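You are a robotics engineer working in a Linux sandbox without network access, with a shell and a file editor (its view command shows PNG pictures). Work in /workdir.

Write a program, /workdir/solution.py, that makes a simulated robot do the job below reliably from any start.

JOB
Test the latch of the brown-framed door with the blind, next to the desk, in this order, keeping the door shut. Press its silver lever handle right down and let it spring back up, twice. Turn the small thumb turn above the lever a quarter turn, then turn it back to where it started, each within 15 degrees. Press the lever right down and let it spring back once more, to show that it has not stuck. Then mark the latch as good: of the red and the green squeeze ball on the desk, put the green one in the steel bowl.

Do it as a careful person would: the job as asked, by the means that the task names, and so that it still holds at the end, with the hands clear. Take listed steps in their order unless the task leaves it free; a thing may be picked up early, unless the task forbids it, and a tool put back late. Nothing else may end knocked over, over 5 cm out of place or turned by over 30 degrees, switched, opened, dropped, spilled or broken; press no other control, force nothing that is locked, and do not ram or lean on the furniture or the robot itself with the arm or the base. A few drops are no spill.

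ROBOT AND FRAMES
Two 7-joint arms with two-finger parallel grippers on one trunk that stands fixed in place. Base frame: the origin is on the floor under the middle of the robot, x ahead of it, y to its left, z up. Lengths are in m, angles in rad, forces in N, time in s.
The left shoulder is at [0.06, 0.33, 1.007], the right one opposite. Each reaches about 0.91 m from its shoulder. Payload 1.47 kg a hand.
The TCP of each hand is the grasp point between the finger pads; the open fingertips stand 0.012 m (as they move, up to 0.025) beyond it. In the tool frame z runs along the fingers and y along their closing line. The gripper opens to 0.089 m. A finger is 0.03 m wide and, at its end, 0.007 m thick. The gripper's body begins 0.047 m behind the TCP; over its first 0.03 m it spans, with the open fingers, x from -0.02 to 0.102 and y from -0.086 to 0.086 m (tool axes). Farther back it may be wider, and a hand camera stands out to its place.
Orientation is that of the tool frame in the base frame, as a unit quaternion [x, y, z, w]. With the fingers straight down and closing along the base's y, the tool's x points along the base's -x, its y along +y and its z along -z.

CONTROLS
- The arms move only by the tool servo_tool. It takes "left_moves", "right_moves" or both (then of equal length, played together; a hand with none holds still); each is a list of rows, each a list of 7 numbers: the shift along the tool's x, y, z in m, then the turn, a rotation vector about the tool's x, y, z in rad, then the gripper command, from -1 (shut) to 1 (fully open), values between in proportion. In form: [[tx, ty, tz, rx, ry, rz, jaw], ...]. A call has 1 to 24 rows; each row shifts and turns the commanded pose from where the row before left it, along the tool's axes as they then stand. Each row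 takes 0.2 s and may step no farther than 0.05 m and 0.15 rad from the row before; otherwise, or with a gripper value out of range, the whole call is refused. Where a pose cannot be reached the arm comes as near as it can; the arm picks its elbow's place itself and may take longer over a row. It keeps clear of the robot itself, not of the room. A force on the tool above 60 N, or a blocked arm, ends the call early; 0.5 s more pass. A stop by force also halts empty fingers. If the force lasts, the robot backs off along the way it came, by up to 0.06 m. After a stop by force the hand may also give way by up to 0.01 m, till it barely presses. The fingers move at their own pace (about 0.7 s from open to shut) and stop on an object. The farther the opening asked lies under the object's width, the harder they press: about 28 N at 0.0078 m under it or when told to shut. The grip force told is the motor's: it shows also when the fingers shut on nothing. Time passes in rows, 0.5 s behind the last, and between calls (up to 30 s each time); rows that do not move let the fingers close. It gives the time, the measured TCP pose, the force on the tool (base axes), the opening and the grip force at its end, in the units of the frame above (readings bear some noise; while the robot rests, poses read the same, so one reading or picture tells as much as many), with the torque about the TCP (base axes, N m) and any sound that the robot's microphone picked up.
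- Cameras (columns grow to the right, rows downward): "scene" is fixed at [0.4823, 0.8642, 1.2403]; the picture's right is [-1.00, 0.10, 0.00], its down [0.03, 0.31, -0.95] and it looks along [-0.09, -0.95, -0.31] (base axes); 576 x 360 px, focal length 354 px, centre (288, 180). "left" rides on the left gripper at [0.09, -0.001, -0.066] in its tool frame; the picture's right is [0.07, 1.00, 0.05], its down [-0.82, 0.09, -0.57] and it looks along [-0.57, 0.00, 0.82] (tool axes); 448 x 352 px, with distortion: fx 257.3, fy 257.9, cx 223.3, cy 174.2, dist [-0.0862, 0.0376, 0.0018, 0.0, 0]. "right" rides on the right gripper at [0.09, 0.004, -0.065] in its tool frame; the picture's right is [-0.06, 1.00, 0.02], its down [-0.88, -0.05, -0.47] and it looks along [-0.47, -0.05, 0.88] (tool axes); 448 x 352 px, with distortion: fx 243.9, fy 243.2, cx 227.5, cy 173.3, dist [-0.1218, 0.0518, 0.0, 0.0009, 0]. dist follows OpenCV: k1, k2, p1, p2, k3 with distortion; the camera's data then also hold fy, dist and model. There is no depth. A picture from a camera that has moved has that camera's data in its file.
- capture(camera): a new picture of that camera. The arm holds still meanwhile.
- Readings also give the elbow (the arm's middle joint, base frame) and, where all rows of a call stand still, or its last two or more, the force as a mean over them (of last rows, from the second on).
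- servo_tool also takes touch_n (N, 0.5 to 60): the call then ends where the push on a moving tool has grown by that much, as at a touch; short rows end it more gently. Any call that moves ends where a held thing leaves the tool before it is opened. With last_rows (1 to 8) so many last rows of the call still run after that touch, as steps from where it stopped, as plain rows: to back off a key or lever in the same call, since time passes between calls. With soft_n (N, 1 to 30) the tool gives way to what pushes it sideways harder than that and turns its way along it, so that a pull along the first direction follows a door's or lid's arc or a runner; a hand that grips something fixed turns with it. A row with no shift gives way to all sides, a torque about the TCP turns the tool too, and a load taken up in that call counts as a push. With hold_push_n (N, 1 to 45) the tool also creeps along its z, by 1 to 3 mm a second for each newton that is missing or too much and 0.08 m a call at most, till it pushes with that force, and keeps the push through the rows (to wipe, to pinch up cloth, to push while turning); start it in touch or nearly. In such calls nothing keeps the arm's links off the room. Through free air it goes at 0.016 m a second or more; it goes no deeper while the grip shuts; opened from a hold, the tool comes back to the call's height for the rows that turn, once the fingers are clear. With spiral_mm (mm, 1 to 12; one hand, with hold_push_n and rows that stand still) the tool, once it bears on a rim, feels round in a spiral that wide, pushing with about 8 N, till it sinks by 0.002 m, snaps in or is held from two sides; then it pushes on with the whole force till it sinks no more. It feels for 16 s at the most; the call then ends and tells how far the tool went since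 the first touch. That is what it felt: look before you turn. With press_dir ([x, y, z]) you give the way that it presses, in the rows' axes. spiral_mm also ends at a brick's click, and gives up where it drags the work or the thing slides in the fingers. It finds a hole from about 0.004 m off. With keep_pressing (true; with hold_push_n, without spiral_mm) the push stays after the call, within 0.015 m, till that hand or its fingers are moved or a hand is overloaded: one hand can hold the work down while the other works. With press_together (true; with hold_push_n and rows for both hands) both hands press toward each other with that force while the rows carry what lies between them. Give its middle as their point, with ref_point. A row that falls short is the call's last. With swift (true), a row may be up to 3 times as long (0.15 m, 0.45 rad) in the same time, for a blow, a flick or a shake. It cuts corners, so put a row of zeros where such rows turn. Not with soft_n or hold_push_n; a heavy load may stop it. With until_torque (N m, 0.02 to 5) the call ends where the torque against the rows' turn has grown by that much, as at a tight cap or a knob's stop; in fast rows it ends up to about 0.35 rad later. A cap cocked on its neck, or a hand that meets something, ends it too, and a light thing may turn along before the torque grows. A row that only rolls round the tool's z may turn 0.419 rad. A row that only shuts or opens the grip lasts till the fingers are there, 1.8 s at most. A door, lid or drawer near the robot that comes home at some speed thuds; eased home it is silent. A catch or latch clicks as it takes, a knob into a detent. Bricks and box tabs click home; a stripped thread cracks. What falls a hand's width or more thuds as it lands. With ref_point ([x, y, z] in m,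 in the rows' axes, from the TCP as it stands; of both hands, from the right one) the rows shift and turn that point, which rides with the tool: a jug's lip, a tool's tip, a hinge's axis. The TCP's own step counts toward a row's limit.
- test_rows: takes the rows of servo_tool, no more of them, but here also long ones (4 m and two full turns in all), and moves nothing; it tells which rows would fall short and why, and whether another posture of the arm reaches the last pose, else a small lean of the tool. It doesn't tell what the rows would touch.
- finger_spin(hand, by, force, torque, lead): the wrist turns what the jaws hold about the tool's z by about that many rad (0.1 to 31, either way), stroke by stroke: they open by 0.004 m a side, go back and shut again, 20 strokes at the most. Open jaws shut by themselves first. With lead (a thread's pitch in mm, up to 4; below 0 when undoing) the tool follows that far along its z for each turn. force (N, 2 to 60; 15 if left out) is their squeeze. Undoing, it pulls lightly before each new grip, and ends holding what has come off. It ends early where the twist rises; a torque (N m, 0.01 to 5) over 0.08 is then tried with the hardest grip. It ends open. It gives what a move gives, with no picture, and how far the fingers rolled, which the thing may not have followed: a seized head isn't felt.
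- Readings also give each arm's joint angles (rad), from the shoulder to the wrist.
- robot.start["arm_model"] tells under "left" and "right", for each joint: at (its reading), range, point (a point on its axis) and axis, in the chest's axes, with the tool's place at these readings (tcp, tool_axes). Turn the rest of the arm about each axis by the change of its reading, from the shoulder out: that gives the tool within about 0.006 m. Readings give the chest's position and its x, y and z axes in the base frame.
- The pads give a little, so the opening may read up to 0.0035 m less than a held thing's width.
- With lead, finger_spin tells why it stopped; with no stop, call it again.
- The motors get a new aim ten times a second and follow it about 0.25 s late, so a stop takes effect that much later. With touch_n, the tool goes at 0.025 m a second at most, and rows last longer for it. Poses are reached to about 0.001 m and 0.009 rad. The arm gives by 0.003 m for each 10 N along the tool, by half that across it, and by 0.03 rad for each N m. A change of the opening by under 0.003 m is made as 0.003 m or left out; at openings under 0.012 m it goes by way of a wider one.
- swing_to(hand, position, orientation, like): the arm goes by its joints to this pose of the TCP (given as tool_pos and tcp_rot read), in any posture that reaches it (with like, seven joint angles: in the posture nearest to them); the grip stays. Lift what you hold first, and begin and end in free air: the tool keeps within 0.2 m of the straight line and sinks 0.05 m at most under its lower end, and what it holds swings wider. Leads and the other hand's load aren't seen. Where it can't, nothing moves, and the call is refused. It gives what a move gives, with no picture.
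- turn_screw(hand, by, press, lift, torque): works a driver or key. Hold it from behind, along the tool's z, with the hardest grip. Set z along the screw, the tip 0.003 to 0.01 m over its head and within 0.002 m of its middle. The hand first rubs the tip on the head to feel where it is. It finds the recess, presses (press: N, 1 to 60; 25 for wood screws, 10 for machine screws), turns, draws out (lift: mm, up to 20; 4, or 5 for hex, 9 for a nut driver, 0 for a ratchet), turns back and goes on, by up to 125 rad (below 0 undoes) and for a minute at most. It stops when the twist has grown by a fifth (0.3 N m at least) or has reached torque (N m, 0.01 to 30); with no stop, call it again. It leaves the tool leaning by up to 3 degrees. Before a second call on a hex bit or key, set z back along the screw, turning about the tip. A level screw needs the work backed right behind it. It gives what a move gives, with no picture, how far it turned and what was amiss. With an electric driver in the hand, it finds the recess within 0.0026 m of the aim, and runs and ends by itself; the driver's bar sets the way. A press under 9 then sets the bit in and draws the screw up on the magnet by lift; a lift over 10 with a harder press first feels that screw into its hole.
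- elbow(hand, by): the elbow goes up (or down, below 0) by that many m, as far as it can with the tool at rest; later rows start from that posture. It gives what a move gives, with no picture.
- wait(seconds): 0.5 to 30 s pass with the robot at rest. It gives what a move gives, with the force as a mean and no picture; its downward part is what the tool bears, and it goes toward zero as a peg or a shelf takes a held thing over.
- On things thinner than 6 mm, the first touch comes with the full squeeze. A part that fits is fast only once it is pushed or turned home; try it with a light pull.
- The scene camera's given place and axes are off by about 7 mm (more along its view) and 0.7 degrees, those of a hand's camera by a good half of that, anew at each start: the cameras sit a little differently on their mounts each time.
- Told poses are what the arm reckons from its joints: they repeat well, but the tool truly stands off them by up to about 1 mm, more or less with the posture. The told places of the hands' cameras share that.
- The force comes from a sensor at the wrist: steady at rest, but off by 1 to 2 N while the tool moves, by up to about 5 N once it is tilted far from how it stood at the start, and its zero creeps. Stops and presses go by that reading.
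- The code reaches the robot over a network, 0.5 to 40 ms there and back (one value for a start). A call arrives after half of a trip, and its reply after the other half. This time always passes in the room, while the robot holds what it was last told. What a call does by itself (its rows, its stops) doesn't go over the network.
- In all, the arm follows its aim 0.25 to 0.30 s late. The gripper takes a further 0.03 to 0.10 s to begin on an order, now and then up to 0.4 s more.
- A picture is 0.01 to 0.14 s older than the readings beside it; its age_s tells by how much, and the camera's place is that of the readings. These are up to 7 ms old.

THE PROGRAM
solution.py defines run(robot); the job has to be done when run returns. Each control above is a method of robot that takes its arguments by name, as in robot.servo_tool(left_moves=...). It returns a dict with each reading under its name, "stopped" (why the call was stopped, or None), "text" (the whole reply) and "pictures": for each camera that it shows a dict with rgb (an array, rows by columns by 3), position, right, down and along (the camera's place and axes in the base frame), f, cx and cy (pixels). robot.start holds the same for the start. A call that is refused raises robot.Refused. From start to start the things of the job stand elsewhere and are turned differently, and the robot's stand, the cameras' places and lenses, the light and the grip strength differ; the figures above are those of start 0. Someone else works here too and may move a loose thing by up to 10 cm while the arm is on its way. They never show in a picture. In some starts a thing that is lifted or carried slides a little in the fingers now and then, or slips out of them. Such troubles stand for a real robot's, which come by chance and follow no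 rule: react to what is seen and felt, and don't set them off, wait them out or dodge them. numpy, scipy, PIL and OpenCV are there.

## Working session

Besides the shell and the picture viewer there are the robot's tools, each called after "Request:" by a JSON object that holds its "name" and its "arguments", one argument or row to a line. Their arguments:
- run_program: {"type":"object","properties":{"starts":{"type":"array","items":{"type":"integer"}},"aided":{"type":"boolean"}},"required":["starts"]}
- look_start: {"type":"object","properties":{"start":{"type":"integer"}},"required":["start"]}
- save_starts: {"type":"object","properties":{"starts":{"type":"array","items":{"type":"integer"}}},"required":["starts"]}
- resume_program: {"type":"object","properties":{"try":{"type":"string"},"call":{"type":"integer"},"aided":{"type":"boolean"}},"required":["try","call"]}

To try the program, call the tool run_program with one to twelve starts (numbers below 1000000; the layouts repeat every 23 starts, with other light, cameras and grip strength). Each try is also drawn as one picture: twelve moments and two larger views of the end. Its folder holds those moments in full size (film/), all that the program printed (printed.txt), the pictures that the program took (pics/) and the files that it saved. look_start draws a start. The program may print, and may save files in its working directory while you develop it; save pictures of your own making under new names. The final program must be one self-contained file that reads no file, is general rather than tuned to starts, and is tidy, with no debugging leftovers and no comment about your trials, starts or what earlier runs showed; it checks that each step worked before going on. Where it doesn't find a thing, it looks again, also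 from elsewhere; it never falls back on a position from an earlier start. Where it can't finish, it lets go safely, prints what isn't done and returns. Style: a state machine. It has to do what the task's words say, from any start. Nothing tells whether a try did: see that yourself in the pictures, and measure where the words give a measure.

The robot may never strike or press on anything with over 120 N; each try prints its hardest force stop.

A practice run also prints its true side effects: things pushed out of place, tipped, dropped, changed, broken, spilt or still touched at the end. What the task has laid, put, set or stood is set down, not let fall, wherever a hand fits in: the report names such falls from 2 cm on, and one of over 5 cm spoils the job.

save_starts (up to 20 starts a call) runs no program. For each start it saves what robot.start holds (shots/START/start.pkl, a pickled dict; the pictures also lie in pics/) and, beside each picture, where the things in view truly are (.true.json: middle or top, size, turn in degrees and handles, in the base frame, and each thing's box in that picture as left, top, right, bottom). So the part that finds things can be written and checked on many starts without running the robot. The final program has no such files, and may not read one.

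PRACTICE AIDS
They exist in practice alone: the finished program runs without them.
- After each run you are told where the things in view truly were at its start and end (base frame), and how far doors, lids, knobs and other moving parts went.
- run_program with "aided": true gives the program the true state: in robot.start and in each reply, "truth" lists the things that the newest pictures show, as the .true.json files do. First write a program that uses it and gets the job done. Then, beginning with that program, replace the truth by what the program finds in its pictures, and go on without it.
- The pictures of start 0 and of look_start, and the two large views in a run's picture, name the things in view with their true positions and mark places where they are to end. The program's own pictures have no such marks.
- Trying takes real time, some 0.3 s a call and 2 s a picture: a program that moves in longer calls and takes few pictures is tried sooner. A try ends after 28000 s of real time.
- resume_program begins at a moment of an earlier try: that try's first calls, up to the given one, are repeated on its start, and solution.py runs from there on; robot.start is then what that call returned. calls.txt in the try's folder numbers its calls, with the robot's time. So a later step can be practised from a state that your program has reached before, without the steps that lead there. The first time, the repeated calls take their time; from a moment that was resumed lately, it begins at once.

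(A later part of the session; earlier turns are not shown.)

```bash
cd /workdir/dev && cat parts/70_job.py
```

```text
# ---------------------------------------------------------------- the job

class State(enum.Enum):
    FIND_DOOR = enum.auto()
    MEASURE_LATCH = enum.auto()
    FEEL_LEVER = enum.auto()
    PRESS_LEVER = enum.auto()
    TURN_THUMB = enum.auto()
    RETURN_THUMB = enum.auto()
    LEAVE_DOOR = enum.auto()
    FIND_THINGS = enum.auto()
    PICK_BALL = enum.auto()
    CARRY_BALL = enum.auto()
    SET_BALL_DOWN = enum.auto()
    CHECK_BALL = enum.auto()
    DONE = enum.auto()


DOOR_STATES = (State.FIND_DOOR, State.MEASURE_LATCH, State.FEEL_LEVER, State.PRESS_LEVER, State.TURN_THUMB,
               State.RETURN_THUMB)
LATCH_TEST = (
    ("first press of the lever", State.PRESS_LEVER),
    ("second press of the lever", State.PRESS_LEVER),
    ("quarter turn of the thumb turn", State.TURN_THUMB),
    ("turning the thumb turn back", State.RETURN_THUMB),
    ("last press of the lever", State.PRESS_LEVER),
)
TRIES_PER_STATE = 5
# Places close to the robot from which the left hand looks round for the door, and the headings it looks in.
LOOKOUTS = (((0.29, 0.13, 1.38), -0.9), ((0.29, 0.15, 1.17), -0.9), ((0.2, 0.08, 1.28), -0.4),
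            ((0.31, 0.2, 1.28), -1.4), ((0.22, 0.05, 1.14), -0.7), ((0.27, 0.3, 1.33), 0.3),
            ((0.22, 0.05, 1.45), -0.9), ((0.27, 0.36, 1.2), 1.1))
# Places from which it looks at things on the desk: toward its shoulder, to the left, and up from them.
DESK_LOOKOUTS = ((0.2, 0.09, 0.36), (0.16, -0.09, 0.33), (0.08, 0.0, 0.42), (0.28, 0.0, 0.5),
                 (0.15, 0.2, 0.5), (0.15, -0.2, 0.5))


class Job:
    """The state machine. Each state has a method of its name, which gives the next state or raises Trouble."""

    def __init__(self, robot):
        self.body = Body(robot)
        self.rng = np.random.default_rng(0)
        self.hand = "left"
        self.steps_left = list(LATCH_TEST)
        self.latch = self.correction = None
        self.blade = self.blade_home = None
        self.ball = self.red_ball = self.bowl = self.over_bowl = None
        self.desk = 0.9
        self.holding = None

    def run(self):
        state, failures = State.FIND_DOOR, dict.fromkeys(State, 0)
        while state is not State.DONE:
            try:
                self.body.robot.note("state", state.name, self.hand)  #DEV
                state = getattr(self, state.name.lower())()
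            except (Trouble, self.body.robot.Refused) as trouble:
                print(f"{state.name}: {trouble}")
                failures[state] += 1
                if failures[state] == TRIES_PER_STATE:
                    self.give_up(state)
                    return
                state = self.recover(state)
        print("Done: the latch is tested and the green ball lies in the bowl.")

    def recover(self, state):
        """Get the hand clear after a failed step and say where to go on."""
        if state in DOOR_STATES:
            self.back_off_door()
            return State.FIND_DOOR if state in DOOR_STATES[:2] else State.MEASURE_LATCH
        if self.holding == "ball" and not self.has_ball():
            self.holding = None
        self.over_bowl = None
        self.back_off_desk()
        return State.FIND_THINGS

    def give_up(self, state):
        if state in DOOR_STATES:
            self.back_off_door()
        else:
            if self.holding == "ball" and self.has_ball():
                self.put_ball_back()
            self.holding = None
            self.back_off_desk()
        undone = [name for name, _ in self.steps_left] + ["putting the green ball in the bowl"]
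        print("Not done: " + "; ".join(undone) + ".")

    def back_off_door(self):
        if self.latch is None:
            return
        if self.holding:
            self.body.grip(self.hand, 0.03)
            self.holding = None
        position, axes = self.body.pose(self.hand)
        distance = (self.latch.centre - position) @ self.latch.inward
        if distance < 0.08:
            over_lever = position + max(0, on_lever(self.latch, 0)[2] + 0.02 - position[2]) * UP
            self.body.push(self.hand, [(over_lever, axes), (over_lever - (0.09 - distance) * self.latch.inward, axes)])

    def back_off_desk(self):
        pose = self.body.pose(self.hand)
        if pose[0][2] < self.desk + 0.15:
            self.body.push(self.hand, [raised(pose, self.desk + 0.16 - pose[0][2])], 0.08)

    # ------------------------------------------------------------ getting about

    def obstacles(self):
        """The room as far as it is known. Where it is not, the arms keep close to the robot."""
        behind = [lambda p: np.maximum(p[..., 2] - 1.0, p[..., 0] + 0.2), lambda p: p[..., 0] + 0.5,
                  lambda p: p[..., 2] - self.desk]
        latch = self.latch
        if latch is None:
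            return behind + [lambda p: 0.5 - p[..., 0], lambda p: 0.42 - p @ heading(-0.8)]

        def out(p):
            return (latch.centre - p) @ latch.inward

        def right(p):
            return (p - latch.centre) @ latch.right

        fittings = np.vstack([beads(latch.lever_pivot, latch.lever_pivot + latch.lever_length * latch.right, 0.015),
                              latch.blade_front + 0.008 * latch.inward])
        return behind + [
            lambda p: out(p) - 0.018,                                    # door, blind and window
            lambda p: np.maximum(out(p) - 0.045, 0.38 - right(p)),       # the blind's wand, on the hinge side
            lambda p: sphere_distance(p, fittings, latch.lever_radius),
            lambda p: np.minimum(0.66 - right(p), right(p) + 1.0),       # side wall, far end of the desk
            lambda p: np.max([p[..., 2] - self.desk - 0.07, 0.25 - p[..., 0], right(p) + 0.28], axis=0),  # on the desk
        ]

    def arm_obstacle(self, hand, postures, last_link=7, margin=0.0):
        arm = self.body.arms[hand]
        chosen = arm.link <= last_link
        centres = arm.spheres(np.atleast_2d(postures))[:, chosen]
        radii = np.tile(arm.radii[chosen], len(centres)) + margin
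        return functools.partial(sphere_distance, centres=centres.reshape(-1, 3), radii=radii)

    def planner(self, hand, *more):
        return Planner(self.body.arms[hand], self.obstacles() + list(more), self.rng)

    def plans(self, hand, ways):
        """Plans that take it that the other arm will make room."""
        column = self.arm_obstacle(other(hand), self.body.joints(other(hand)), last_link=0, margin=0.01)
        return self.planner(hand, column).plans(ways, self.body.joints(hand))

    def merit(self, hand, ways):
        return max((plan.merit for plan in self.plans(hand, ways)), default=-np.inf)

    def travel(self, hand, goals):
        """Swing to the first of the postures to which there is a free path; say whether there was one."""
        planner = self.planner(hand, self.arm_obstacle(other(hand), self.body.joints(other(hand))))
        for goal in goals:
            for _ in range(3):
                stations = planner.path(self.body.joints(hand), goal)
                if stations is None:
                    break
                while stations and planner.is_free(self.body.joints(hand), stations[0]):
                    self.body.swing(hand, stations.pop(0))
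                if not stations:
                    return True
                print("replan")  #DEV
        return False

    def make_room(self, hand, postures):
        """Take the other arm out of the way of these postures; say whether it is clear of them."""
        idle = other(hand)
        arm, needed = self.body.arms[idle], self.arm_obstacle(hand, postures, margin=0.02)

        def gap():
            return (needed(arm.spheres(self.body.joints(idle)[None])[0]) - arm.radii)[arm.link > 0].min()

        if gap() < 0.025:
            present = self.arm_obstacle(hand, self.body.joints(hand))
            self.travel(idle, self.planner(idle, needed, present).aside(self.body.joints(idle)))
        return gap() > 0

    def reach(self, hand, ways):
        """Go to where the best of the ways begins, in a posture fit for all of it, and give its poses."""
        for plan in self.plans(hand, ways)[:5]:
            if (self.make_room(hand, plan.postures) and self.travel(hand, plan.postures[:1])
                    and self.planner(hand).gets_through(plan.poses, self.body.joints(hand))):
                self.body.robot.note("reach", hand, plan)  #DEV
                return plan.poses
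            print("next plan")  #DEV
        raise Trouble(f"the {hand} arm has no free way to its next place")

    def look_from(self, hand, eye, target):
        """The hand's view of the target from the eye, or None if it cannot get there."""
        rolls = ((0, 0), (np.pi, 0), (QUARTER, 0.15), (-QUARTER, 0.15))
        try:
            self.reach(hand, [Way(cost, [self.body.looking_pose(hand, eye, target, roll)]) for roll, cost in rolls])
        except Trouble:
            return None
        return self.body.look(hand)

    # ------------------------------------------------------------ the door

    def find_door(self):
        """Look round until several views agree on the latch. The balls in those views give the desk's height."""
        views = list(self.body.first_views.values()) if self.latch is None else []
        sightings = [sight_latch(view) for view in views]
        found, looks = None, 0
        for eye, yaw in LOOKOUTS:
            eye = np.array(eye) + self.rng.uniform(-0.01, 0.01, 3)
            target = found.centre - 0.08 * UP if found else (eye + 0.6 * heading(yaw)) * [1, 1, 0] + 1.05 * UP
            view = self.look_from("left", eye, target)
            if view is None:
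                continue
            looks += 1
            views.append(view)
            sightings.append(sight_latch(view))
            found = triangulate(sightings, ROSE_SPACING)
            inward = door_yaw(views, found.centre) if found and looks > 1 else None
            if inward is not None:
                self.latch = Latch(found.centre, inward, found.size, found.size)
                print("rough", found, np.degrees(inward))  #DEV
                for colour in (RED, GREEN):
                    ball = triangulate([sight_ball(view, colour) for view in views], BALL_RADIUS)
                    self.desk = ball.centre[2] - ball.size if ball else self.desk
                return State.MEASURE_LATCH
        raise Trouble("the door's lever and thumb turn were not found")

    def measure_latch(self):
        """Choose the arm that suits the door, and measure the latch from close by with its camera."""
        latch = self.latch
        tasks = latch_view_ways(latch), feeling_ways(latch), thumb_ways(latch, 0, QUARTER)
        merits = {hand: min(self.merit(hand, ways) for ways in tasks) for hand in HANDS}
        self.body.robot.note("merits", merits)  #DEV
        self.hand = hand = max(merits, key=merits.get)
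        poses = self.reach(hand, tasks[0])
        self.body.grip(hand, FULL_OPENING)
        views = []
        for pose in poses:
            self.body.move(hand, [pose])
            views.append(self.body.look(hand))
        found = search_latch(views, latch)
        fit = found and fit_latch(views, found)
        if not fit:
            raise Trouble("the latch was not recognised from close by")
        self.latch, self.correction = fit
        views = [view.remounted(self.correction) for view in views]
        self.see_blade(views)
        if self.blade_home is None:
            self.blade_home = self.blade
        print(f"Thumb turn at {self.latch.centre.round(4)}, standing at {np.degrees(self.blade):.0f} degrees; "
              f"the door faces {np.degrees(self.latch.yaw):.1f} degrees.")
        return State.FEEL_LEVER

    def see_blade(self, views):
        """Update the blade's angle. It looks the same after half a turn, so take the one nearest to the last."""
        last = self.blade or 0.0
        self.blade = last + (blade_angle(views, self.latch) - last + QUARTER) % np.pi - QUARTER

    def next_step(self):
        return self.steps_left[0][1] if self.steps_left else State.LEAVE_DOOR

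    def step_done(self, note):
        print(f"{self.steps_left.pop(0)[0].capitalize()}: {note}.")
        return self.next_step()

    def feel_lever(self):
        """Touch the lever's front lightly. That shows that it is up, and corrects the latch's distance."""
        body, hand, latch = self.body, self.hand, self.latch
        before, (touch, axes), waiting = self.reach(hand, feeling_ways(latch))[:3]
        body.grip(hand, 0)
        if not body.push(hand, [(touch + 0.025 * latch.inward, axes)], 0.012, touch_n=4):
            raise Trouble("the lever was not felt at its level place")
        error = (body.pose(hand)[0] - touch) @ latch.inward
        body.move(hand, [before, waiting])
        self.latch = Latch(latch.centre + error * latch.inward, latch.yaw, latch.spacing, latch.size)
        self.correction[:3] += error * latch.inward @ body.look(hand).axes
        print("felt", round(error, 4))  #DEV
        self.body.robot.note("latch", self.latch.centre, latch.yaw, latch.spacing, latch.size, self.desk)  #DEV
        return self.next_step()

    def press_lever(self):
        """Press the lever to its stop with the shut fingers, lift them off, and see or feel that it has sprung back."""
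        body, hand, latch = self.body, self.hand, self.latch
        waiting, (above, axes) = self.reach(hand, lever_ways(latch))[:2]
        body.grip(hand, 0)
        body.move(hand, [(above, axes)])
        angle, force = self.push_lever_to_stop(axes)
        self.step_done(f"stop felt at {np.degrees(angle):.0f} degrees and {force:.0f} N")
        body.move(hand, [(on_lever(latch, angle / 2), axes), (above, axes), waiting], 0.12)
        rest = np.degrees(lever_angle(body.look(hand).remounted(self.correction), latch))
        print(f"The lever is seen back at {rest:.0f} degrees.")
        return self.next_step() if abs(rest) < 10 else State.FEEL_LEVER

    def push_lever_to_stop(self, axes):
        """Go down along the lever's arc until the force grows but the fingers get no farther."""
        body, hand, latch = self.body, self.hand, self.latch
        unloaded = body.read(hand, "contact_force")
        target, history = on_lever(latch, 0.4) + 0.001 * latch.inward, []
        for _ in range(40):
            stopped = body.push(hand, [(target, axes)], 0.04)
            position, force = body.pose(hand)[0], np.linalg.norm(body.read(hand, "contact_force") - unloaded)
            edge = position - FINGER_HALF_WIDTH * UP - FINGER_THICKNESS * latch.right - latch.lever_pivot
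            angle = np.arctan2(-edge[2], edge @ latch.right) + latch.lever_radius / np.linalg.norm(edge)
            onward = latch.spoke(0.8 * angle + QUARTER)
            self.body.robot.note("press", edge @ latch.right, edge @ latch.inward, edge[2], angle, force, np.linalg.norm(target - position))  #DEV
            stuck = stopped or any(force - f > max(4, 3000 * (position - p) @ onward) for p, _, f in history)
            history.append((position, angle, force))
            deepest = max(entry[1:] for entry in history)
            if stuck and deepest[0] > (0.6 if stopped else 0.45):
                return deepest
            if stopped or force > 52 or angle > 1.2:
                break
            give = np.linalg.norm(target - position) / max(force, 3)
            step = np.clip(5 * give, 0.002, 0.005) * (2 if angle < 0.52 else 1)
            target = target + step * (onward + 0.05 * latch.inward)
        raise Trouble(f"the lever's stop was not felt ({force:.0f} N at {np.degrees(angle):.0f} degrees)")

    def take_blade(self, angle):
        """Slide the fingers over the blade until they touch its plate, and shut them, ready to turn by the angle."""
        body, hand, latch = self.body, self.hand, self.latch
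        hold, axes = self.reach(hand, thumb_ways(latch, self.blade, angle))[1]
        body.grip(hand, 0.028)
        body.move(hand, [(latch.blade_front - (FINGER_TIP + 0.01) * latch.inward, axes)])
        touched = body.push(hand, [(hold + 0.02 * latch.inward, axes)], 0.012, touch_n=4)
        position = body.pose(hand)[0]
        print("touch", (position - hold) @ latch.inward)  #DEV
        if not touched or (hold - position) @ latch.inward > 0.011:
            raise Trouble("the fingers did not meet the thumb turn's plate where it was seen")
        body.shift(hand, -0.004 * latch.inward)
        self.holding = "blade"
        if not 0.003 < body.grip(hand, 0) < 0.016:
            raise Trouble("the fingers did not shut on the thumb turn's blade")

    def turn_blade_to(self, goal):
        """Turn the blade toward an angle, but no farther than a stop, and say whether it got there."""
        body, hand = self.body, self.hand
        if self.holding != "blade":
            self.take_blade(goal - self.blade)
        before, thickness = body.pose(hand)[1], body.read(hand, "opening")
        position, axes = body.aim[hand]
        body.push(hand, [(position, axes @ turn(UP, goal - self.blade))], spin=0.36, until_torque=0.5)
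        self.blade += rotvec(before.T @ body.pose(hand)[1])[2]
        if abs(body.read(hand, "opening") - thickness) > 0.004:
            raise Trouble("the blade did not stay flat between the fingers")
        return abs(self.blade - goal) < np.radians(10)

    def turn_thumb(self):
        """A quarter turn clockwise, or the other way if a stop is in the way."""
        if not any(self.turn_blade_to(self.blade_home + sense * QUARTER) for sense in (1, -1)):
            self.turn_blade_to(self.blade_home)
            raise Trouble("the thumb turn does not go a quarter turn either way")
        self.body.robot.wait(seconds=1.0)
        return self.step_done(f"turned by {np.degrees(self.blade - self.blade_home):.0f} degrees")

    def return_thumb(self):
        """Turn the blade back, let go, and see that it stands as it did."""
        self.turn_blade_to(self.blade_home)
        self.back_off_door()
        self.see_blade([self.body.look(self.hand).remounted(self.correction)])
        off = np.degrees(self.blade - self.blade_home)
        if abs(off) > 9:
            raise Trouble(f"the thumb turn is still {off:.0f} degrees from where it started")
        return self.step_done(f"seen {off:.0f} degrees from where it started")

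    def leave_door(self):
        latch, hand = self.latch, self.hand
        near_latch = functools.partial(sphere_distance, centres=latch.lever_pivot[None], radii=0.12)
        idle = self.arm_obstacle(other(hand), self.body.joints(other(hand)))
        self.travel(hand, self.planner(hand, near_latch, idle).aside(self.body.joints(hand)))
        self.body.grip(hand, FULL_OPENING)
        return State.FIND_THINGS

    # ------------------------------------------------------------ the ball

    def find_things(self):
        """Look at the desk from one place after another until the views agree on the green ball and the bowl."""
        hand = self.hand if self.holding else "left"
        shoulder = self.body.arms[hand].points[0]
        greens, reds, bowls = [], [], []
        middle = (self.latch.centre - 0.55 * self.latch.right - 0.33 * self.latch.inward) * [1, 1, 0] + self.desk * UP

        def study(view):
            greens.append(sight_ball(view, GREEN))
            reds.append(sight_ball(view, RED))
            bowls.append(sight_bowl(view, middle + BOWL_HEIGHT * UP, 0.4))

        def guess(sightings, height):
            points = [at_height(s, self.desk + height) for s in sightings if s is not None]
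            return next((p for p in points[::-1] if level_distance(p, middle) < 0.6), middle)

        if not self.holding and self.body.jaw[hand] < 1:
            self.body.grip(hand, FULL_OPENING)
        study(self.body.look("scene"))
        for back, left, up in DESK_LOOKOUTS:
            target = guess(bowls, BOWL_HEIGHT)
            if not self.holding:
                target = (target + guess(greens, BALL_RADIUS)) / 2
            away = unit((target - shoulder) * [1, 1, 0])
            view = self.look_from(hand, target - back * away + left * np.cross(UP, away) + up * UP, target)
            if view is None:
                continue
            study(view)
            ball = self.ball if self.holding else triangulate(greens, BALL_RADIUS)
            bowl = triangulate(bowls, BOWL_RADIUS)
            if len(bowls) > 2 and ball and bowl and 0.025 < bowl.centre[2] - ball.centre[2] + ball.size < 0.09:
                self.ball, self.bowl, self.red_ball = ball, bowl, triangulate(reds, BALL_RADIUS)
                print(f"Green ball at {ball.centre.round(3)}, bowl's rim at {bowl.centre.round(3)}.")
                self.body.robot.note("things", ball, bowl, self.red_ball)  #DEV
                if self.holding:
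                    return State.CARRY_BALL
                if level_distance(ball.centre, bowl.centre) < bowl.size - 0.7 * ball.size:
                    return State.DONE
                self.desk = ball.centre[2] - ball.size
                return State.PICK_BALL
        raise Trouble("the green ball and the bowl were not both found")

    def desk_distance(self, points):
        """Distance from the desk, the bowl and the red ball."""
        distances = [points[..., 2] - self.desk + 0.01, bowl_distance(points, self.bowl)]
        if self.red_ball:
            distances.append(np.linalg.norm(points - self.red_ball.centre, axis=-1) - self.red_ball.size)
        return np.min(distances, axis=0)

    def lift_height(self):
        """How far the ball is lifted to pass over the rim and the other ball."""
        return max(self.bowl.centre[2] - self.desk, 2 * self.ball.size) + 0.015

    def placing_ways(self, hand, roll):
        """Come over the bowl, go down into it and draw back; the hand leans only as far as its reach needs."""
        seat = np.append(self.bowl.centre[:2], self.desk + self.ball.size)
        for tilt in (0, 0.25, 0.45, 0.65, 0.85):
            pose = over_desk(self.body.arms[hand].points[0], seat, tilt, roll)
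            if hand_gap(pose, self.desk_distance, False) > 0.002:
                over = raised(pose, self.lift_height())
                yield Way(tilt * (0.8 + abs(np.sin(roll))), [over, pose, over, backed(over, 0.08)])

    def picking_ways(self, hand):
        """Hover, take the ball with room for the fingers, lift it, and go on to place it."""
        ways = []
        for roll, tilt in itertools.product(np.arange(-5, 7) * np.pi / 6, (0, 0.4)):
            pose = over_desk(self.body.arms[hand].points[0], self.ball.centre, tilt, roll)
            gap = hand_gap(pose, self.desk_distance, True)
            if gap > 0.002:
                cost = tilt + 0.08 * abs(roll) + 40 * max(0, 0.014 - gap)
                poses = [backed(pose, HOVER), pose, raised(pose, self.lift_height())]
                ways += [Way(cost + way.penalty, poses + way.poses) for way in self.placing_ways(hand, roll)]
        return [way for way in ways if all(self.body.arms[hand].may_reach(pose) for pose in way.poses)]

    def pick_ball(self):
        """Take the green ball from above, looking again on the way in case it has been moved."""
        ways = {hand: self.picking_ways(hand) for hand in HANDS}
        left = self.merit("left", ways["left"])
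        self.hand = hand = "left" if left > 1.3 or left > self.merit("right", ways["right"]) - 0.15 else "right"
        body = self.body
        body.grip(hand, FULL_OPENING)
        poses = self.reach(hand, ways[hand])
        axes, self.over_bowl = poses[1][1], poses[3]
        for back in (0.06, 0):
            self.see_balls_again(body.look(hand), axes)
            pose = backed((self.ball.centre, axes), BALL_DEPTH + back)
            if body.push(hand, [pose], 0.025, touch_n=6):
                raise Trouble("the hand met something on its way down to the ball")
        body.grip(hand, 2 * self.ball.size - 0.014)
        print("grip", body.read(hand, "opening"), body.read(hand, "grip_force"))  #DEV
        if not self.has_ball():
            body.grip(hand, FULL_OPENING)
            raise Trouble("the fingers did not get hold of the ball")
        self.holding = "ball"
        body.shift(hand, self.lift_height() * UP, 0.08)
        return State.CARRY_BALL

    def see_balls_again(self, view, axes):
        """Update the balls from a close view, and check that a hand with these axes can still take the green one."""
        green, red = (sight_ball(view, colour) for colour in (GREEN, RED))
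        if green is None or np.linalg.norm(at_size(green, self.ball.size).centre - self.ball.centre) > 0.025:
            raise Trouble("the green ball is no longer where it was")
        self.ball = at_size(green, self.ball.size)
        self.desk = self.ball.centre[2] - self.ball.size
        self.red_ball = at_size(red, self.ball.size) if red else self.red_ball
        self.body.robot.note("ball", self.ball, self.red_ball)  #DEV
        if hand_gap(backed((self.ball.centre, axes), BALL_DEPTH), self.desk_distance, True) < -0.008:
            raise Trouble("there is no longer room for the fingers")

    def has_ball(self):
        return self.body.read(self.hand, "grip_force") > 1.5 and self.body.read(self.hand, "opening") > 0.02

    def carry_ball(self):
        """Bring the ball over the bowl and see from there that the bowl is still under it."""
        body, hand = self.body, self.hand
        if self.over_bowl is None:
            ways = [way for roll in np.arange(-3, 5) * np.pi / 4 for way in self.placing_ways(hand, roll)]
            self.over_bowl = self.reach(hand, [Way(way.penalty, way.poses[::-1]) for way in ways])[1]
        over, self.over_bowl = self.over_bowl, None
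        body.move(hand, [over])
        if not self.has_ball():
            raise Trouble("the ball has left the fingers")
        radii = self.bowl.size + np.arange(-0.008, 0.009, 0.002)
        seen = sight_bowl(body.look(hand), self.bowl.centre, 0.12, radii, needed=0.35)
        centre = seen and at_height(seen, self.bowl.centre[2])
        if seen is None or level_distance(centre, self.bowl.centre) > 0.03:
            raise Trouble("the bowl is no longer where it was")
        body.shift(hand, centre - self.bowl.centre)
        self.bowl = self.bowl._replace(centre=centre)
        return State.SET_BALL_DOWN

    def lower_ball(self):
        """Go down until the ball rests on something, and give the height of that over the desk."""
        body, hand = self.body, self.hand

        def height():
            return backed(body.pose(hand), -BALL_DEPTH)[0][2] - self.ball.size - self.desk

        body.push(hand, [raised(body.aim[hand], -height() - 0.008)], 0.02, touch_n=3)
        print("lowered", round(height(), 4))  #DEV
        return height()

    def release_ball(self):
        """Open the fingers just off the ball, and wider only higher up, so that they do not wedge in the bowl."""
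        body, hand, width = self.body, self.hand, 2 * self.ball.size
        self.holding = None
        for slack in (0.002, 0, 0):
            body.grip(hand, width + slack)
            body.push(hand, [raised(body.aim[hand], 0.009)], 0.03)
            if body.grip(hand, width + 0.007) > width + 0.005:
                return

    def put_ball_back(self):
        """Set the ball down where it was taken from."""
        position, axes = self.body.pose(self.hand)
        self.body.push(self.hand, [(np.append(self.ball.centre[:2], position[2]), axes)])
        self.lower_ball()
        self.release_ball()

    def set_ball_down(self):
        over = self.body.aim[self.hand]
        if self.lower_ball() > 0.028:
            raise Trouble("the ball met something above the bowl's floor")
        self.release_ball()
        self.body.move(self.hand, [over, backed(over, 0.08)], 0.06)
        return State.CHECK_BALL

    def check_ball(self):
        """With the hand drawn back, see that the ball lies within the rim."""
        self.body.grip(self.hand, FULL_OPENING)
        view = self.body.look(self.hand)
        ball, bowl = sight_ball(view, GREEN), sight_bowl(view, self.bowl.centre, 0.04, needed=0.3)
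        if ball is None or bowl is None:
            raise Trouble("the ball and the bowl are not both in view")
        off = level_distance(at_height(ball, self.ball.centre[2] + 0.005), at_height(bowl, self.bowl.centre[2]))
        if off > self.bowl.size - 0.7 * self.ball.size:
            raise Trouble("the ball does not lie in the bowl")
        print(f"The ball lies {1000 * off:.0f} mm from the middle of the bowl.")
        return State.DONE


def run(robot):
    Job(robot).run()
```

```bash
cd /workdir/dev && cat parts/20_view.py parts/30_latch.py parts/40_desk.py
```

```text
# ---------------------------------------------------------------- pictures

class View:
    """One picture with its camera. Points are in the base frame, pixels are (column, row)."""

    def __init__(self, picture):
        self.rgb = np.asarray(picture["rgb"], np.float32)
        self.grey = cv2.GaussianBlur(self.rgb[..., 1:].mean(2), (0, 0), 0.7)
        self.position = np.array(picture["position"], float)
        self.axes = np.column_stack([picture["right"], picture["down"], picture["along"]])
        self.focal = np.array([picture["f"], picture.get("fy", picture["f"])])
        self.centre = np.array([picture["cx"], picture["cy"]]) - 0.5
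        self.dist = np.array(picture.get("dist", np.zeros(5)), float)

    def _distort(self, xy):
        k1, k2, p1, p2, k3 = self.dist
        x, y = xy[..., 0], xy[..., 1]
        r2 = np.minimum(x * x + y * y, 2.0)
        radial = 1 + r2 * (k1 + r2 * (k2 + r2 * k3))
        return np.stack([x * radial + 2 * p1 * x * y + p2 * (r2 + 2 * x * x),
                         y * radial + p1 * (r2 + 2 * y * y) + 2 * p2 * x * y], axis=-1)

    def project(self, points):
        local = (points - self.position) @ self.axes
        xy = np.where(local[..., 2:] > 0.01, local[..., :2] / np.maximum(local[..., 2:], 0.01), 4.0)
        return self._distort(np.clip(xy, -4, 4)) * self.focal + self.centre

    def rays(self, pixels):
        seen = (np.asarray(pixels, float) - self.centre) / self.focal
        xy = seen.copy()
        for _ in range(10):
            xy += seen - self._distort(xy)
        return unit(np.concatenate([xy, np.ones_like(xy[..., :1])], axis=-1) @ self.axes.T)

    def sample(self, points, image=None, outside=np.nan):
        """The grey value, or that of another image of this view, where the points appear."""
        pixels = self.project(points)
        image = self.grey if image is None else image
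        return ndimage.map_coordinates(image, [pixels[..., 1], pixels[..., 0]], order=1, cval=outside)

    def remounted(self, correction):
        """This view with its camera shifted and turned (six numbers, in the camera's own axes)."""
        view = copy.copy(self)
        view.position = self.position + self.axes @ correction[:3]
        view.axes = self.axes @ Rotation.from_rotvec(correction[3:]).as_matrix()
        return view


# A thing as one camera sees it: it lies at origin + direction * ratio * size.
Sighting = namedtuple("Sighting", "origin direction ratio")
Thing = namedtuple("Thing", "centre size")


def sighting_of(view, centre, size):
    return Sighting(view.position, unit(centre - view.position), np.linalg.norm(centre - view.position) / size)


def at_size(sighting, size):
    return Thing(sighting.origin + sighting.direction * sighting.ratio * size, size)


def at_height(sighting, z):
    return sighting.origin + sighting.direction * (z - sighting.origin[2]) / min(sighting.direction[2], -0.01)


def locate(sightings, size, size_spread=0.15):
    """The thing that best explains the sightings, given its rough size, and the worst misfit in spreads."""
    rows, targets = [np.array([[0, 0, 0, 1 / (size * size_spread)]])], [[1 / size_spread]]
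    for origin, direction, ratio in sightings:
        along = np.outer(direction, direction)
        weight = (np.eye(3) - along) / (0.002 + 0.01 * ratio * size) + along / (0.06 * ratio * size)
        rows.append(weight @ np.column_stack([np.eye(3), -ratio * direction]))
        targets.append(weight @ origin)
    rows, targets = np.vstack(rows), np.concatenate(targets)
    solution = np.linalg.lstsq(rows, targets, rcond=None)[0]
    return Thing(solution[:3], solution[3]), np.abs(rows @ solution - targets).max()


def triangulate(sightings, size):
    """The thing on which most sightings agree, from directions far enough apart, or None."""
    sightings = [s for s in sightings if s is not None][-8:]
    for count in range(len(sightings), 1, -1):
        fits = [locate(group, size) for group in itertools.combinations(sightings, count)
                if min(a.direction @ b.direction for a in group for b in group) < np.cos(0.15)]
        thing, misfit = min(fits, key=lambda fit: fit[1], default=(None, np.inf))
        if misfit < 2.5:
            return thing
    return None


# ---------------------------------------------------------------- seeing the latch

ROSE_SPACING = 0.07                 # rough distance between the two round plates, refined from the pictures
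ROSE_RADII = np.array([0.34, 0.41])  # of the thumb turn's plate and the lever's, as parts of the latch's size


class Latch:
    """The door's fittings: centre is the face of the thumb turn's plate, yaw the way into the door."""

    def __init__(self, centre, yaw, spacing, size):
        self.centre, self.yaw, self.spacing, self.size = np.array(centre), yaw, spacing, size
        self.inward = heading(yaw)
        self.right = np.cross(self.inward, UP)
        self.blade_front = self.centre - 0.37 * size * self.inward
        self.lever_pivot = self.centre - spacing * UP - 0.69 * size * self.inward
        self.lever_length = 1.7 * size
        self.lever_radius = 0.12 * size

    def spoke(self, angle):
        """Directions in the door's plane, clockwise from its right."""
        return np.multiply.outer(np.cos(angle), self.right) - np.multiply.outer(np.sin(angle), UP)


def bright_spots(view, count=30):
    """Pixel and radius of the spots that stand out most from a darker ground."""
    image = np.log(view.grey + 5)
    radii = 3.5 * 1.3 ** np.arange(10)
    stack = []
    for radius in radii:
        smooth = cv2.GaussianBlur(image, (0, 0), 0.35 * radius)
        around = [ndimage.shift(smooth, np.round(1.6 * radius * heading(a)[:2]), order=0, mode="nearest")
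                  for a in np.arange(10) * np.pi / 5]
        stack.append(cv2.GaussianBlur(image, (0, 0), 0.55 * radius) - np.sort(around, axis=0)[3:8].mean(0))
    stack = np.array(stack)
    peaks = np.argwhere((stack == ndimage.maximum_filter(stack, (3, 7, 7))) & (stack > 0.1))
    peaks = peaks[np.argsort(-stack[tuple(peaks.T)])[:count]]
    return [(np.array([column, row]), radii[level]) for level, row, column in peaks]


def rose_contrast(view, poses, size=ROSE_SPACING):
    """For rows (x, y, z, yaw): how clearly two bright plates stand there, one over the other, on a dark stile."""
    ring = np.array([heading(a)[:2] for a in (np.arange(12) + 0.5) * np.pi / 6])
    plates = [((0, 0), ROSE_RADII[0]), ((0, -1), ROSE_RADII[1])]
    stile = [(side, height) for side in (-0.3, 0.3) for height in (-2.6, -2.2, -1.8, 0.6, 0.8, 1.0)]
    pattern = np.array([middle + part * radius * ring for part in (0.75, 1.3) for middle, radius in plates] + [stile])
    right = np.column_stack([np.sin(poses[:, 3]), -np.cos(poses[:, 3]), np.zeros(len(poses))])
    offsets = pattern[..., :1] * right[:, None, None] + pattern[..., 1:] * UP
    values = np.log(view.sample(poses[:, None, None, :3] + size * offsets) + 5)
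    bright = np.sort(np.nan_to_num(values[:, :2], nan=2.0), axis=2)[..., :6].mean(2)
    dark = np.sort(np.nan_to_num(values[:, 2:], nan=5.0), axis=2)[..., 4:11].mean(2)
    return bright.min(1) - dark.max(1)


def sight_latch(view):
    """Where a picture shows the thumb turn's plate, or None."""
    rng = np.random.default_rng(0)
    best, best_score = None, 0.25
    for pixel, radius in bright_spots(view):
        ray = view.rays(pixel)
        across = axes_from(ray, UP + 1e-3)
        for drop in (0, 1):
            distance = view.focal[0] * ROSE_RADII[drop] * ROSE_SPACING / radius
            pose = np.append(view.position + distance * ray + drop * ROSE_SPACING * UP, np.arctan2(ray[1], ray[0]))
            facing = pose[3]
            for spread, needed in ((1.0, -0.1), (0.5, 0.05), (0.25, 0.15), (0.12, 0.15)):
                shifts = rng.normal(0, spread, (150, 3)) * [0.006, 0.006, 0.25 * distance] @ across.T
                poses = np.vstack([pose, pose + np.column_stack([shifts, rng.normal(0, 0.6 * spread, 150)])])
                poses[:, 3] = np.clip(poses[:, 3], facing - 1.1, facing + 1.1)
                scores = rose_contrast(view, poses)
                pose, score = poses[scores.argmax()], scores.max()
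                if score < needed:
                    break
            if score > best_score:
                best, best_score = pose, score
    view.score = best_score  #DEV
    return None if best is None else sighting_of(view, best[:3], ROSE_SPACING)


def search_latch(views, rough):
    """The latch near the rough one that all the views together show best, or None."""
    best, best_score = rough, -np.inf
    for step, count, scales in ((0.007, 6, (0.92, 1, 1.08)), (0.002, 3, (0.96, 1, 1.04))):
        grid = step * np.array(list(itertools.product(range(-count, count + 1), repeat=3)))
        poses = np.column_stack([best.centre + grid, np.full(len(grid), rough.yaw)])
        for size in best.size * np.array(scales):
            scores = np.mean([np.maximum(rose_contrast(view, poses, size), -0.3) for view in views], axis=0)
            if scores.max() > best_score:
                best, best_score = Latch(poses[scores.argmax(), :3], rough.yaw, size, size), scores.max()
    search_latch.score = best_score  #DEV
    return best if best_score > 0.12 else None


def door_yaw(views, centre):
    """The way into the door, from the level edges on it (slats, rails, lever), or None if too few show."""
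    yaws = np.radians(np.arange(-110, 70, 0.25))
    inward = np.array([heading(yaw) for yaw in yaws])
    right = np.cross(inward, UP)
    votes = np.zeros(len(yaws))
    for view in views:
        image = np.clip(110 * np.log(view.grey / 25 + 1), 0, 255)
        image = np.clip(128 + 3 * (image - cv2.GaussianBlur(image, (0, 0), 6)), 0, 255).astype(np.uint8)
        lines = cv2.createLineSegmentDetector().detect(image)[0]
        if lines is None:
            continue
        ends = lines.reshape(-1, 2, 2)
        length = np.linalg.norm(ends[:, 0] - ends[:, 1], axis=1)[:, None]
        a, b = view.rays(ends[:, 0]), view.rays(ends[:, 1])
        normal, middle = unit(np.cross(a, b)), unit(a + b)
        distance = inward @ (centre - view.position) / np.maximum(middle @ inward.T, 1e-3)
        sideways = right @ (view.position - centre) + distance * (middle @ right.T)
        height = view.position[2] + distance * middle[:, 2:]
        on_door = (distance > 0) & (sideways > 0) & (sideways < 0.6) & (height > -0.1) & (length > 15)
        skew = (normal @ right.T) / np.sqrt(1.01 - (middle @ right.T) ** 2)
        telling = np.minimum(1, 3 * np.abs(middle[:, 2:])) * (np.abs(normal[:, 2:]) > 0.05)
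        votes += (on_door * telling * length * np.exp(-0.5 * (skew / 0.015) ** 2)).sum(0)
    door_yaw.votes = votes  #DEV
    return yaws[votes.argmax()] if votes.max() > 150 else None


def trace_roses(view, latch, height_ratio, reach):
    """Rays (camera axes) to the rims of the two plates, looked for near where the latch has them."""
    angles = np.arange(48) * np.pi / 24
    parts = np.linspace(1 - reach, 1 + reach, 41)
    spokes = latch.spoke(angles) * [1, 1, height_ratio]
    rims = []
    for plate, radius in enumerate(ROSE_RADII * latch.size):
        points = latch.centre - plate * latch.spacing * UP + radius * parts[:, None] * spokes[:, None]
        values = view.sample(points)
        ceiling = np.median(np.nan_to_num(values[:, :8]))
        fall = np.nan_to_num(-ndimage.gaussian_filter1d(np.minimum(values, 1.2 * ceiling), 1.5, axis=1, order=1))
        at = fall.argmax(1)
        good = (at > 1) & (at < 39) & (values[:, -1] < 0.75 * ceiling) & (fall.max(1) > 0.4 * np.median(fall.max(1)))
        rims.append(unit(points[good, at[good]] - view.position) @ view.axes)
    return rims


def fit_latch(views, rough):
    """Fit the latch to one hand's close views, together with the error in that camera's mounting.

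    Gives the latch and the camera's correction, or None if the plates do not fit the pictures.
    """
    def misfit(x, rims, yaw):
        latch, errors = Latch(x[:3], *x[3:6]), []
        for view, pair in zip(views, rims):
            view = view.remounted(x[7:])
            for plate, local in enumerate(pair):
                rays = local @ view.axes.T
                distance = (latch.centre - view.position) @ latch.inward / (rays @ latch.inward)
                offset = view.position + distance[:, None] * rays - latch.centre + plate * latch.spacing * UP
                radius = np.hypot(offset @ latch.right, offset[:, 2] / x[6])
                errors.append((radius - ROSE_RADII[plate] * latch.size) * view.focal[0] / distance)
        pixels = np.concatenate(errors)
        softened = np.sign(pixels) * np.sqrt(np.log1p((pixels / 0.7) ** 2)) * 0.5
        priors = [(x[3] - yaw) / 0.005, (x[4] / x[5] - 1) / 0.1, (x[6] - 1) / 0.08, *x[7:10] / 0.003, *x[10:] / 0.005]
        return np.concatenate([softened, priors]), pixels

    x = np.array([*rough.centre, rough.yaw, rough.spacing, rough.size, 1, 0, 0, 0, 0, 0, 0])
    for reach in (0.45, 0.35, 0.25, 0.18, 0.18):
        corrected = [view.remounted(x[7:]) for view in views]
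        yaw = door_yaw(corrected, x[:3])
        if yaw is None or abs(yaw - rough.yaw) > 0.15:
            yaw = rough.yaw
        rims = [trace_roses(view, Latch(x[:3], *x[3:6]), x[6], reach) for view in corrected]
        x = optimize.least_squares(lambda x: misfit(x, rims, yaw)[0], x, x_scale=0.01, max_nfev=30).x
    fitting = np.abs(misfit(x, rims, yaw)[1]) < 1.0
    fit_latch.info = (x, fitting.sum() / len(views), len(fitting) / len(views), rims)  #DEV
    if fitting.sum() < 30 * len(views) or not 0.6 < x[5] / ROSE_SPACING < 1.4:
        return None
    return Latch(x[:3], *x[3:6]), x[7:]


def bar_angle(views, latch, centre, span, half_width, angles):
    """Of the angles (clockwise from the door's right), the one along which a bar's long edges run."""
    along = np.linspace(*span, 21)[:, None, None] * latch.spoke(angles)[:, None, None]
    across = np.linspace(-half_width, half_width, 31)[:, None] * latch.spoke(angles + np.pi / 2)[:, None, None]
    scores = np.zeros(len(angles))
    for view in views:
        slope = np.nan_to_num(np.diff(np.log(view.sample(centre + along + across) + 20), axis=2))
        scores += (np.median(slope, axis=1) ** 2).sum(1)
    bar_angle.scores = scores  #DEV
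    return angles[ndimage.gaussian_filter1d(scores, 1.5).argmax()]


def blade_angle(views, latch):
    """How far the thumb turn's blade stands clockwise from upright."""
    half = 0.2 * latch.size
    return bar_angle(views, latch, latch.blade_front, (-half, half), half / 2, np.radians(np.arange(45, 225))) - np.pi / 2


def lever_angle(view, latch):
    """How far the lever hangs below level, judged where it passes in front of the dark stile."""
    span = (0.3 * latch.size, 0.7 * latch.size)
    return bar_angle([view], latch, latch.lever_pivot, span, 1.7 * latch.lever_radius, np.radians(np.arange(-20, 60)))


# ---------------------------------------------------------------- seeing the balls and the bowl

RED, GREEN = 0, 1
BALL_RADIUS, BOWL_RADIUS, BOWL_HEIGHT = 0.03, 0.063, 0.053  # rough sizes, refined from the pictures


def colourfulness(view, channel):
    """How far one colour channel stands above the other two, from about 0 for grey to 1."""
    rgb = cv2.GaussianBlur(view.rgb, (0, 0), 0.8)
    return (rgb[..., channel] - np.delete(rgb, channel, axis=2).max(2)) / (rgb[..., channel] + 25)


def sight_ball(view, channel):
    """Where a picture shows the red or the green ball, or None. Part of its outline may be hidden."""
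    strength = colourfulness(view, channel)
    peak = ndimage.minimum_filter(strength, 7).max()
    if peak < (0.4 if channel == RED else 0.2):
        return None
    mask = cv2.morphologyEx((strength > 0.5 * peak).astype(np.uint8), cv2.MORPH_OPEN, np.ones((5, 5)))
    outline = max(cv2.findContours(mask, cv2.RETR_EXTERNAL, cv2.CHAIN_APPROX_NONE)[0], key=cv2.contourArea)[:, 0]
    outline = outline[((outline > 1) & (outline < np.array(mask.shape[::-1]) - 2)).all(1)]
    if len(outline) < 30:
        return None
    rays = view.rays(outline)
    trios = rays[np.random.default_rng(0).integers(len(rays), size=(200, 3))]
    axes = np.cross(trios[:, 1] - trios[:, 0], trios[:, 2] - trios[:, 0]) + 1e-12
    axes = unit(axes) * np.sign(axes @ rays[0])[:, None]
    radii = np.arccos(np.clip((axes * trios[:, 0]).sum(1), -1, 1))[:, None]
    tolerance = 0.04 * np.linalg.norm(rays.std(0)) + 0.7 / view.focal[0]
    on_cone = (np.abs(np.arccos(np.clip(axes @ rays.T, -1, 1)) - radii) < tolerance) & (radii < 0.5)
    rays = rays[on_cone[on_cone.sum(1).argmax()]]
    if len(rays) < 25:
        return None
    cone = np.linalg.lstsq(rays, np.ones(len(rays)), rcond=None)[0]
    angle = np.arccos(min(1 / np.linalg.norm(cone), 1)) + 0.5 / view.focal[0]
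    if len(rays) < 2.2 * angle * view.focal[0]:
        return None
    return Sighting(view.position, unit(cone), 1 / np.sin(angle))


def sight_bowl(view, near, reach, radii=np.arange(0.048, 0.08, 0.002), needed=0.45):
    """Where a picture shows the bowl's rim, within reach of a point at about the rim's height, or None."""
    cell, border = 0.002, 50
    steps = cell * np.arange(-int(reach / cell) - border, int(reach / cell) + border + 1)
    plane = near + np.stack(np.broadcast_arrays(steps[:, None], steps, 0.0), axis=-1)
    coloured = np.maximum(colourfulness(view, RED), colourfulness(view, GREEN)) > 0.2
    hidden = view.sample(plane, cv2.dilate(coloured.astype(np.float32), np.ones((7, 7))), outside=1.0)
    image = np.log(view.sample(plane, outside=0.0) + 20)
    slope = ndimage.gaussian_filter(image, 0.8, order=(1, 0)) + 1j * ndimage.gaussian_filter(image, 0.8, order=(0, 1))
    edges = slope ** 2 / (np.abs(slope) ** 2 + 0.03 ** 2) * (ndimage.maximum_filter(hidden, 5) < 0.5)

    offset = np.add.outer(np.arange(-border, border + 1), 1j * np.arange(-border, border + 1)) + 1e-9
    scores = []
    for radius in radii:
        ring = np.exp(-0.5 * ((np.abs(offset) - radius / cell) / 0.6) ** 2)
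        kernel = ring * np.conj(offset / np.abs(offset)) ** 2 / ring.sum()
        scores.append(signal.fftconvolve(edges, kernel, "same").real)
    scores = np.array(scores) * (box_distance(plane * [1, 1, 0], *TRUNK_PLATE) > 0.05)
    scores *= np.linalg.norm(plane - near, axis=-1) < reach
    view.score = scores.max()  #DEV
    if scores.max() < needed:
        return None
    top = ndimage.label(scores > 0.85 * scores.max())[0]
    level, row, column = np.nonzero(top == top.flat[scores.argmax()])
    weights = scores[level, row, column] - 0.85 * scores.max()
    return sighting_of(view, np.average(plane[row, column], 0, weights), np.average(radii[level], 0, weights))
```

```bash
cd /workdir/dev && cat ed.py ana.py t17.py fake.py common.py
```

```text
def sub(f,a,b):
    import glob
    p=glob.glob('/workdir/dev/parts/'+f+'*')[0];s=open(p).read();assert s.count(a)==1,(f,a,s.count(a));open(p,'w').write(s.replace(a,b))
def between(f,a,z,b):
    "replace from a up to (not including) z"
    import glob
    p=glob.glob('/workdir/dev/parts/'+f+'*')[0];s=open(p).read();assert s.count(a)==1,(f,a,s.count(a));i=s.index(a);j=s.index(z,i) if z else len(s);open(p,'w').write(s[:i]+b+s[j:])
# summary of a logged run: swing deviations, servo drift, clearances
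from common import *
load(globals())
def ana(d,verbose):
    log=pickle.load(open(d+'/log.pkl','rb'));st=log[0][2];arms={h:Arm(h,st) for h in HANDS};prev=st;state='';ns=0;out=[]
    for i,(n,k,o) in enumerate(log[1:]):
        if n=='note':
            a=k['a']
            if k['what']=='state': state=a[0]
            if verbose and k['what'] in('state','merits'): print(prev['t'],a)
            if verbose and k['what']=='reach':
                h=a[0];m,Q,P=a[1];print('  reach',h,'%.2f'%m,Q[0].round(2),'ease %.2f'%arms[h].ease(Q).min(),'z',P[0][1][:,2].round(2),'x',P[0][1][:,0].round(2),'swings',ns);ns=0
            if verbose>1 and k['what']=='press': print('    ',(np.array(a)*[1e3,1e3,1e3,57.3,1,1e3]).round(1))
            continue
        if n=='swing_to':
            ns+=1;h=k['hand'];like=np.array(k['like']);a=arms[h];b=arms[other(h)];c=a.spheres(like[None])[0]
            oth=(sphere_distance(c,b.spheres(np.array([prev[other(h)+'_joint angles']]))[0],b.radii)-a.radii)[a.link>0].min()
            if 'refused' in o: print(d[-12:],state,'REFUSED',h,like.round(2),'oth %.3f'%oth,o['refused'][:80]);continue
            q=np.array(o[h+'_joint angles']);dd=np.linalg.norm(a.spheres(q[None])[0]-c,axis=-1).max()
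            if dd>.04: print(d[-12:],state,'off',h,like.round(2),'D %.2f dd %.3f oth %.3f ease %.2f'%(np.linalg.norm(q-like),dd,oth,a.ease(like[None])[0]))
        if n=='servo_tool' and verbose:
            h=[h for h in HANDS if h+'_moves' in k][0];a=arms[h];q=np.array([prev[h+'_joint angles']]);q1=np.array([o[h+'_joint angles']])
            for pose in in_steps(list(zip(*a.tool(np.vstack([q,q1])))),.01,.05): q=a.solve(*pose,q)[0]
            dd=np.linalg.norm(a.spheres(q)-a.spheres(q1),axis=-1).max()
            if dd>.02: print('    servo drift rows',len(k[h+'_moves']),'dd %.3f'%dd,(q1-q)[0].round(2))
        if 't' in o: prev=o
if __name__=='__main__':
    for d in sys.argv[2:]: ana(d,int(sys.argv[1]))
from fake import *
def setup(s):
    st,T=shot(s)
    L=T['courtyard door lever'];n=unit(L['axis']);P=np.array(L['pivot']);U=np.array(T['courtyard door thumb turn']['pivot']);u=np.cross(n,UP)
    size=(np.array(L['handles'][0])-P)@u/.9
    j=Job(Fake(st));j.latch=Latch(U+.235*size*n,np.arctan2(n[1],n[0]),(U-P)[2],size);j.desk=T['steel finger bath bowl']['foot_top_z'][0]
    return j
def best(j,h,ways):
    p=j.plans(h,ways)
    if not p: return '    -     '
    pen=[w.penalty for w in ways if w.poses is p[0].poses][0]
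    return '%.2f(%.2f)'%(p[0].merit+pen+.06*np.linalg.norm(p[0].postures[0]-j.body.joints(h)),pen)
if __name__=='__main__':
  for s in map(int,sys.argv[1:]):
    j=setup(s);la=j.latch;d=la.centre-j.body.arms['right'].points[0];t0=time.time()
    print('%2d out %.2f right %.2f z %.2f yaw %3.0f'%(s,d@la.inward,d@la.right,d[2],np.degrees(la.yaw)),*[h[0]+' '+' '.join(best(j,h,w) for w in (latch_view_ways(la),feeling_ways(la),thumb_ways(la,0,QUARTER))) for h in HANDS],'%.0fs'%(time.time()-t0),flush=True)
# kinematic stand-in for the robot, to exercise the planning offline
from common import *
load(globals())
class Fake:
    class Refused(Exception): pass
    def __init__(s,st):
        s.start=st;s.arms={h:Arm(h,st) for h in HANDS};s.q={h:np.array(st[h+'_joint angles']) for h in HANDS};s.n=0;s.trav=0
    def rd(s):
        r={'stopped':None,'t':s.n,'text':''}
        for h in HANDS:
            p,R=s.arms[h].tool(s.q[h][None]);r[h+'_tool_pos']=p[0];r[h+'_tcp_rot']=Rotation.from_matrix(R[0]).as_quat();r[h+'_joint angles']=s.q[h]
        return r
    def swing_to(s,hand,position,orientation,like): s.trav+=np.linalg.norm(s.q[hand]-like);s.q[hand]=np.array(like);s.n+=1;return s.rd()
    def servo_tool(s,**k):
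        for h in HANDS:
            if h+'_moves' in k:
                p,R=(a[0] for a in s.arms[h].tool(s.q[h][None]))
                for r in k[h+'_moves']:
                    p=p+R@r[:3];R=R@Rotation.from_rotvec(r[3:6]).as_matrix();s.q[h]=s.arms[h].solve(p,R,s.q[h][None])[0][0]
        return s.rd()
def trial(s,jit=None):
    st,T=shot(s)
    L=T['courtyard door lever'];n=unit(L['axis']);P=np.array(L['pivot']);U=np.array(T['courtyard door thumb turn']['pivot']);u=np.cross(n,UP)
    B=T['steel finger bath bowl'];G=T['green squeeze ball'];g=np.array(G['centre']);k=(np.array(L['handles'][0])-P)@u/.066
    d=np.zeros(3) if jit is None else jit
    r=Fake(st);j=Job(r);out=[];t0=time.time()
    def mark(tag): out.append(f'{tag}:{r.n}');r.n=0
    for eye,yaw in LOOKOUTS[:2]:
        eye=np.array(eye);j.body.look=lambda h:1
        if not j.look_from('left',eye,(eye+.6*heading(yaw))*[1,1,0]+1.05*UP): out.append('NOLOOK')
    mark('look')
    la=j.latch=Latch(U+.02*n+d,np.arctan2(n[1],n[0]),(U-P)[2],.074*k);j.desk=B['foot_top_z'][0]+d[2]
    tasks=latch_view_ways(la),lever_ways(la),thumb_ways(la,0,QUARTER)
    m={h:[round(float(j.merit(h,w)),2) for w in tasks] for h in HANDS};h=j.hand=max(m,key=lambda h:min(m[h]));out.append(f'{h} {m[h]}')
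    try:
        p=j.reach(h,tasks[0]);j.body.move(h,p);mark('view')
        for i in (1,1,2,1):
            p=j.reach(h,tasks[i]);j.body.move(h,p+p[::-1]);mark('?LT'[i])
        j.leave_door();mark('leave')
        j.ball=Thing(g+d,G['top_z']-g[2]);j.bowl=Thing(np.array([*B['centre'][:2],B['foot_top_z'][1]])+d,B['size'][0]/2);j.red_ball=Thing(g+d-.155*u,.03)
        tg=(j.ball.centre+j.bowl.centre)/2;away=unit((tg-j.body.arms['left'].points[0])*[1,1,0])
        for b,l,up in DESK_LOOKOUTS[:2]:
            if not j.look_from('left',tg-b*away+l*np.cross(UP,away)+up*UP,tg): out.append('NOLOOK')
        mark('desk')
        ways={h:j.picking_ways(h) for h in HANDS};left=j.merit('left',ways['left'])
        h='left' if left>1.3 or left>j.merit('right',ways['right'])-.15 else 'right'
        p=j.reach(h,ways[h]);j.body.move(h,p);mark(f'{left:.2f} {h} tilt {np.arccos(-p[1][1][2,2]):.2f} {np.arccos(-p[4][1][2,2]):.2f} xz {p[4][1][2,0]:.2f}')
    except Trouble as e: out.append('TROUBLE '+str(e))
    return f'{s} '+' '.join(out)+f' {time.time()-t0:.0f}s'
if __name__=='__main__':
    import io,contextlib
    for s in map(int,sys.argv[1:]):
        with contextlib.redirect_stdout(io.StringIO()): o=trial(s)
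        print(o,flush=True)
import pickle,json,glob,numpy as np,time,sys,os
np.set_printoptions(precision=3,suppress=True,linewidth=170)
def load(g,parts=None):
    for f in sorted(glob.glob('/workdir/dev/parts/*.py')):
        if parts is None or os.path.basename(f)[:2] in parts: exec(compile(open(f).read(),f,'exec'),g)
def shot(s):
    T={}
    for c in ['scene','left','right']:
        for t in json.load(open(f'/workdir/shots/{s}/pics/000_{c}.true.json'))['things']: T[t['name']]=t
    return pickle.load(open(f'/workdir/shots/{s}/start.pkl','rb')),T
def picture(path):
    from PIL import Image
    d=json.load(open(path[:-4]+'.json'));d['rgb']=np.array(Image.open(path).convert('RGB'));return d
```

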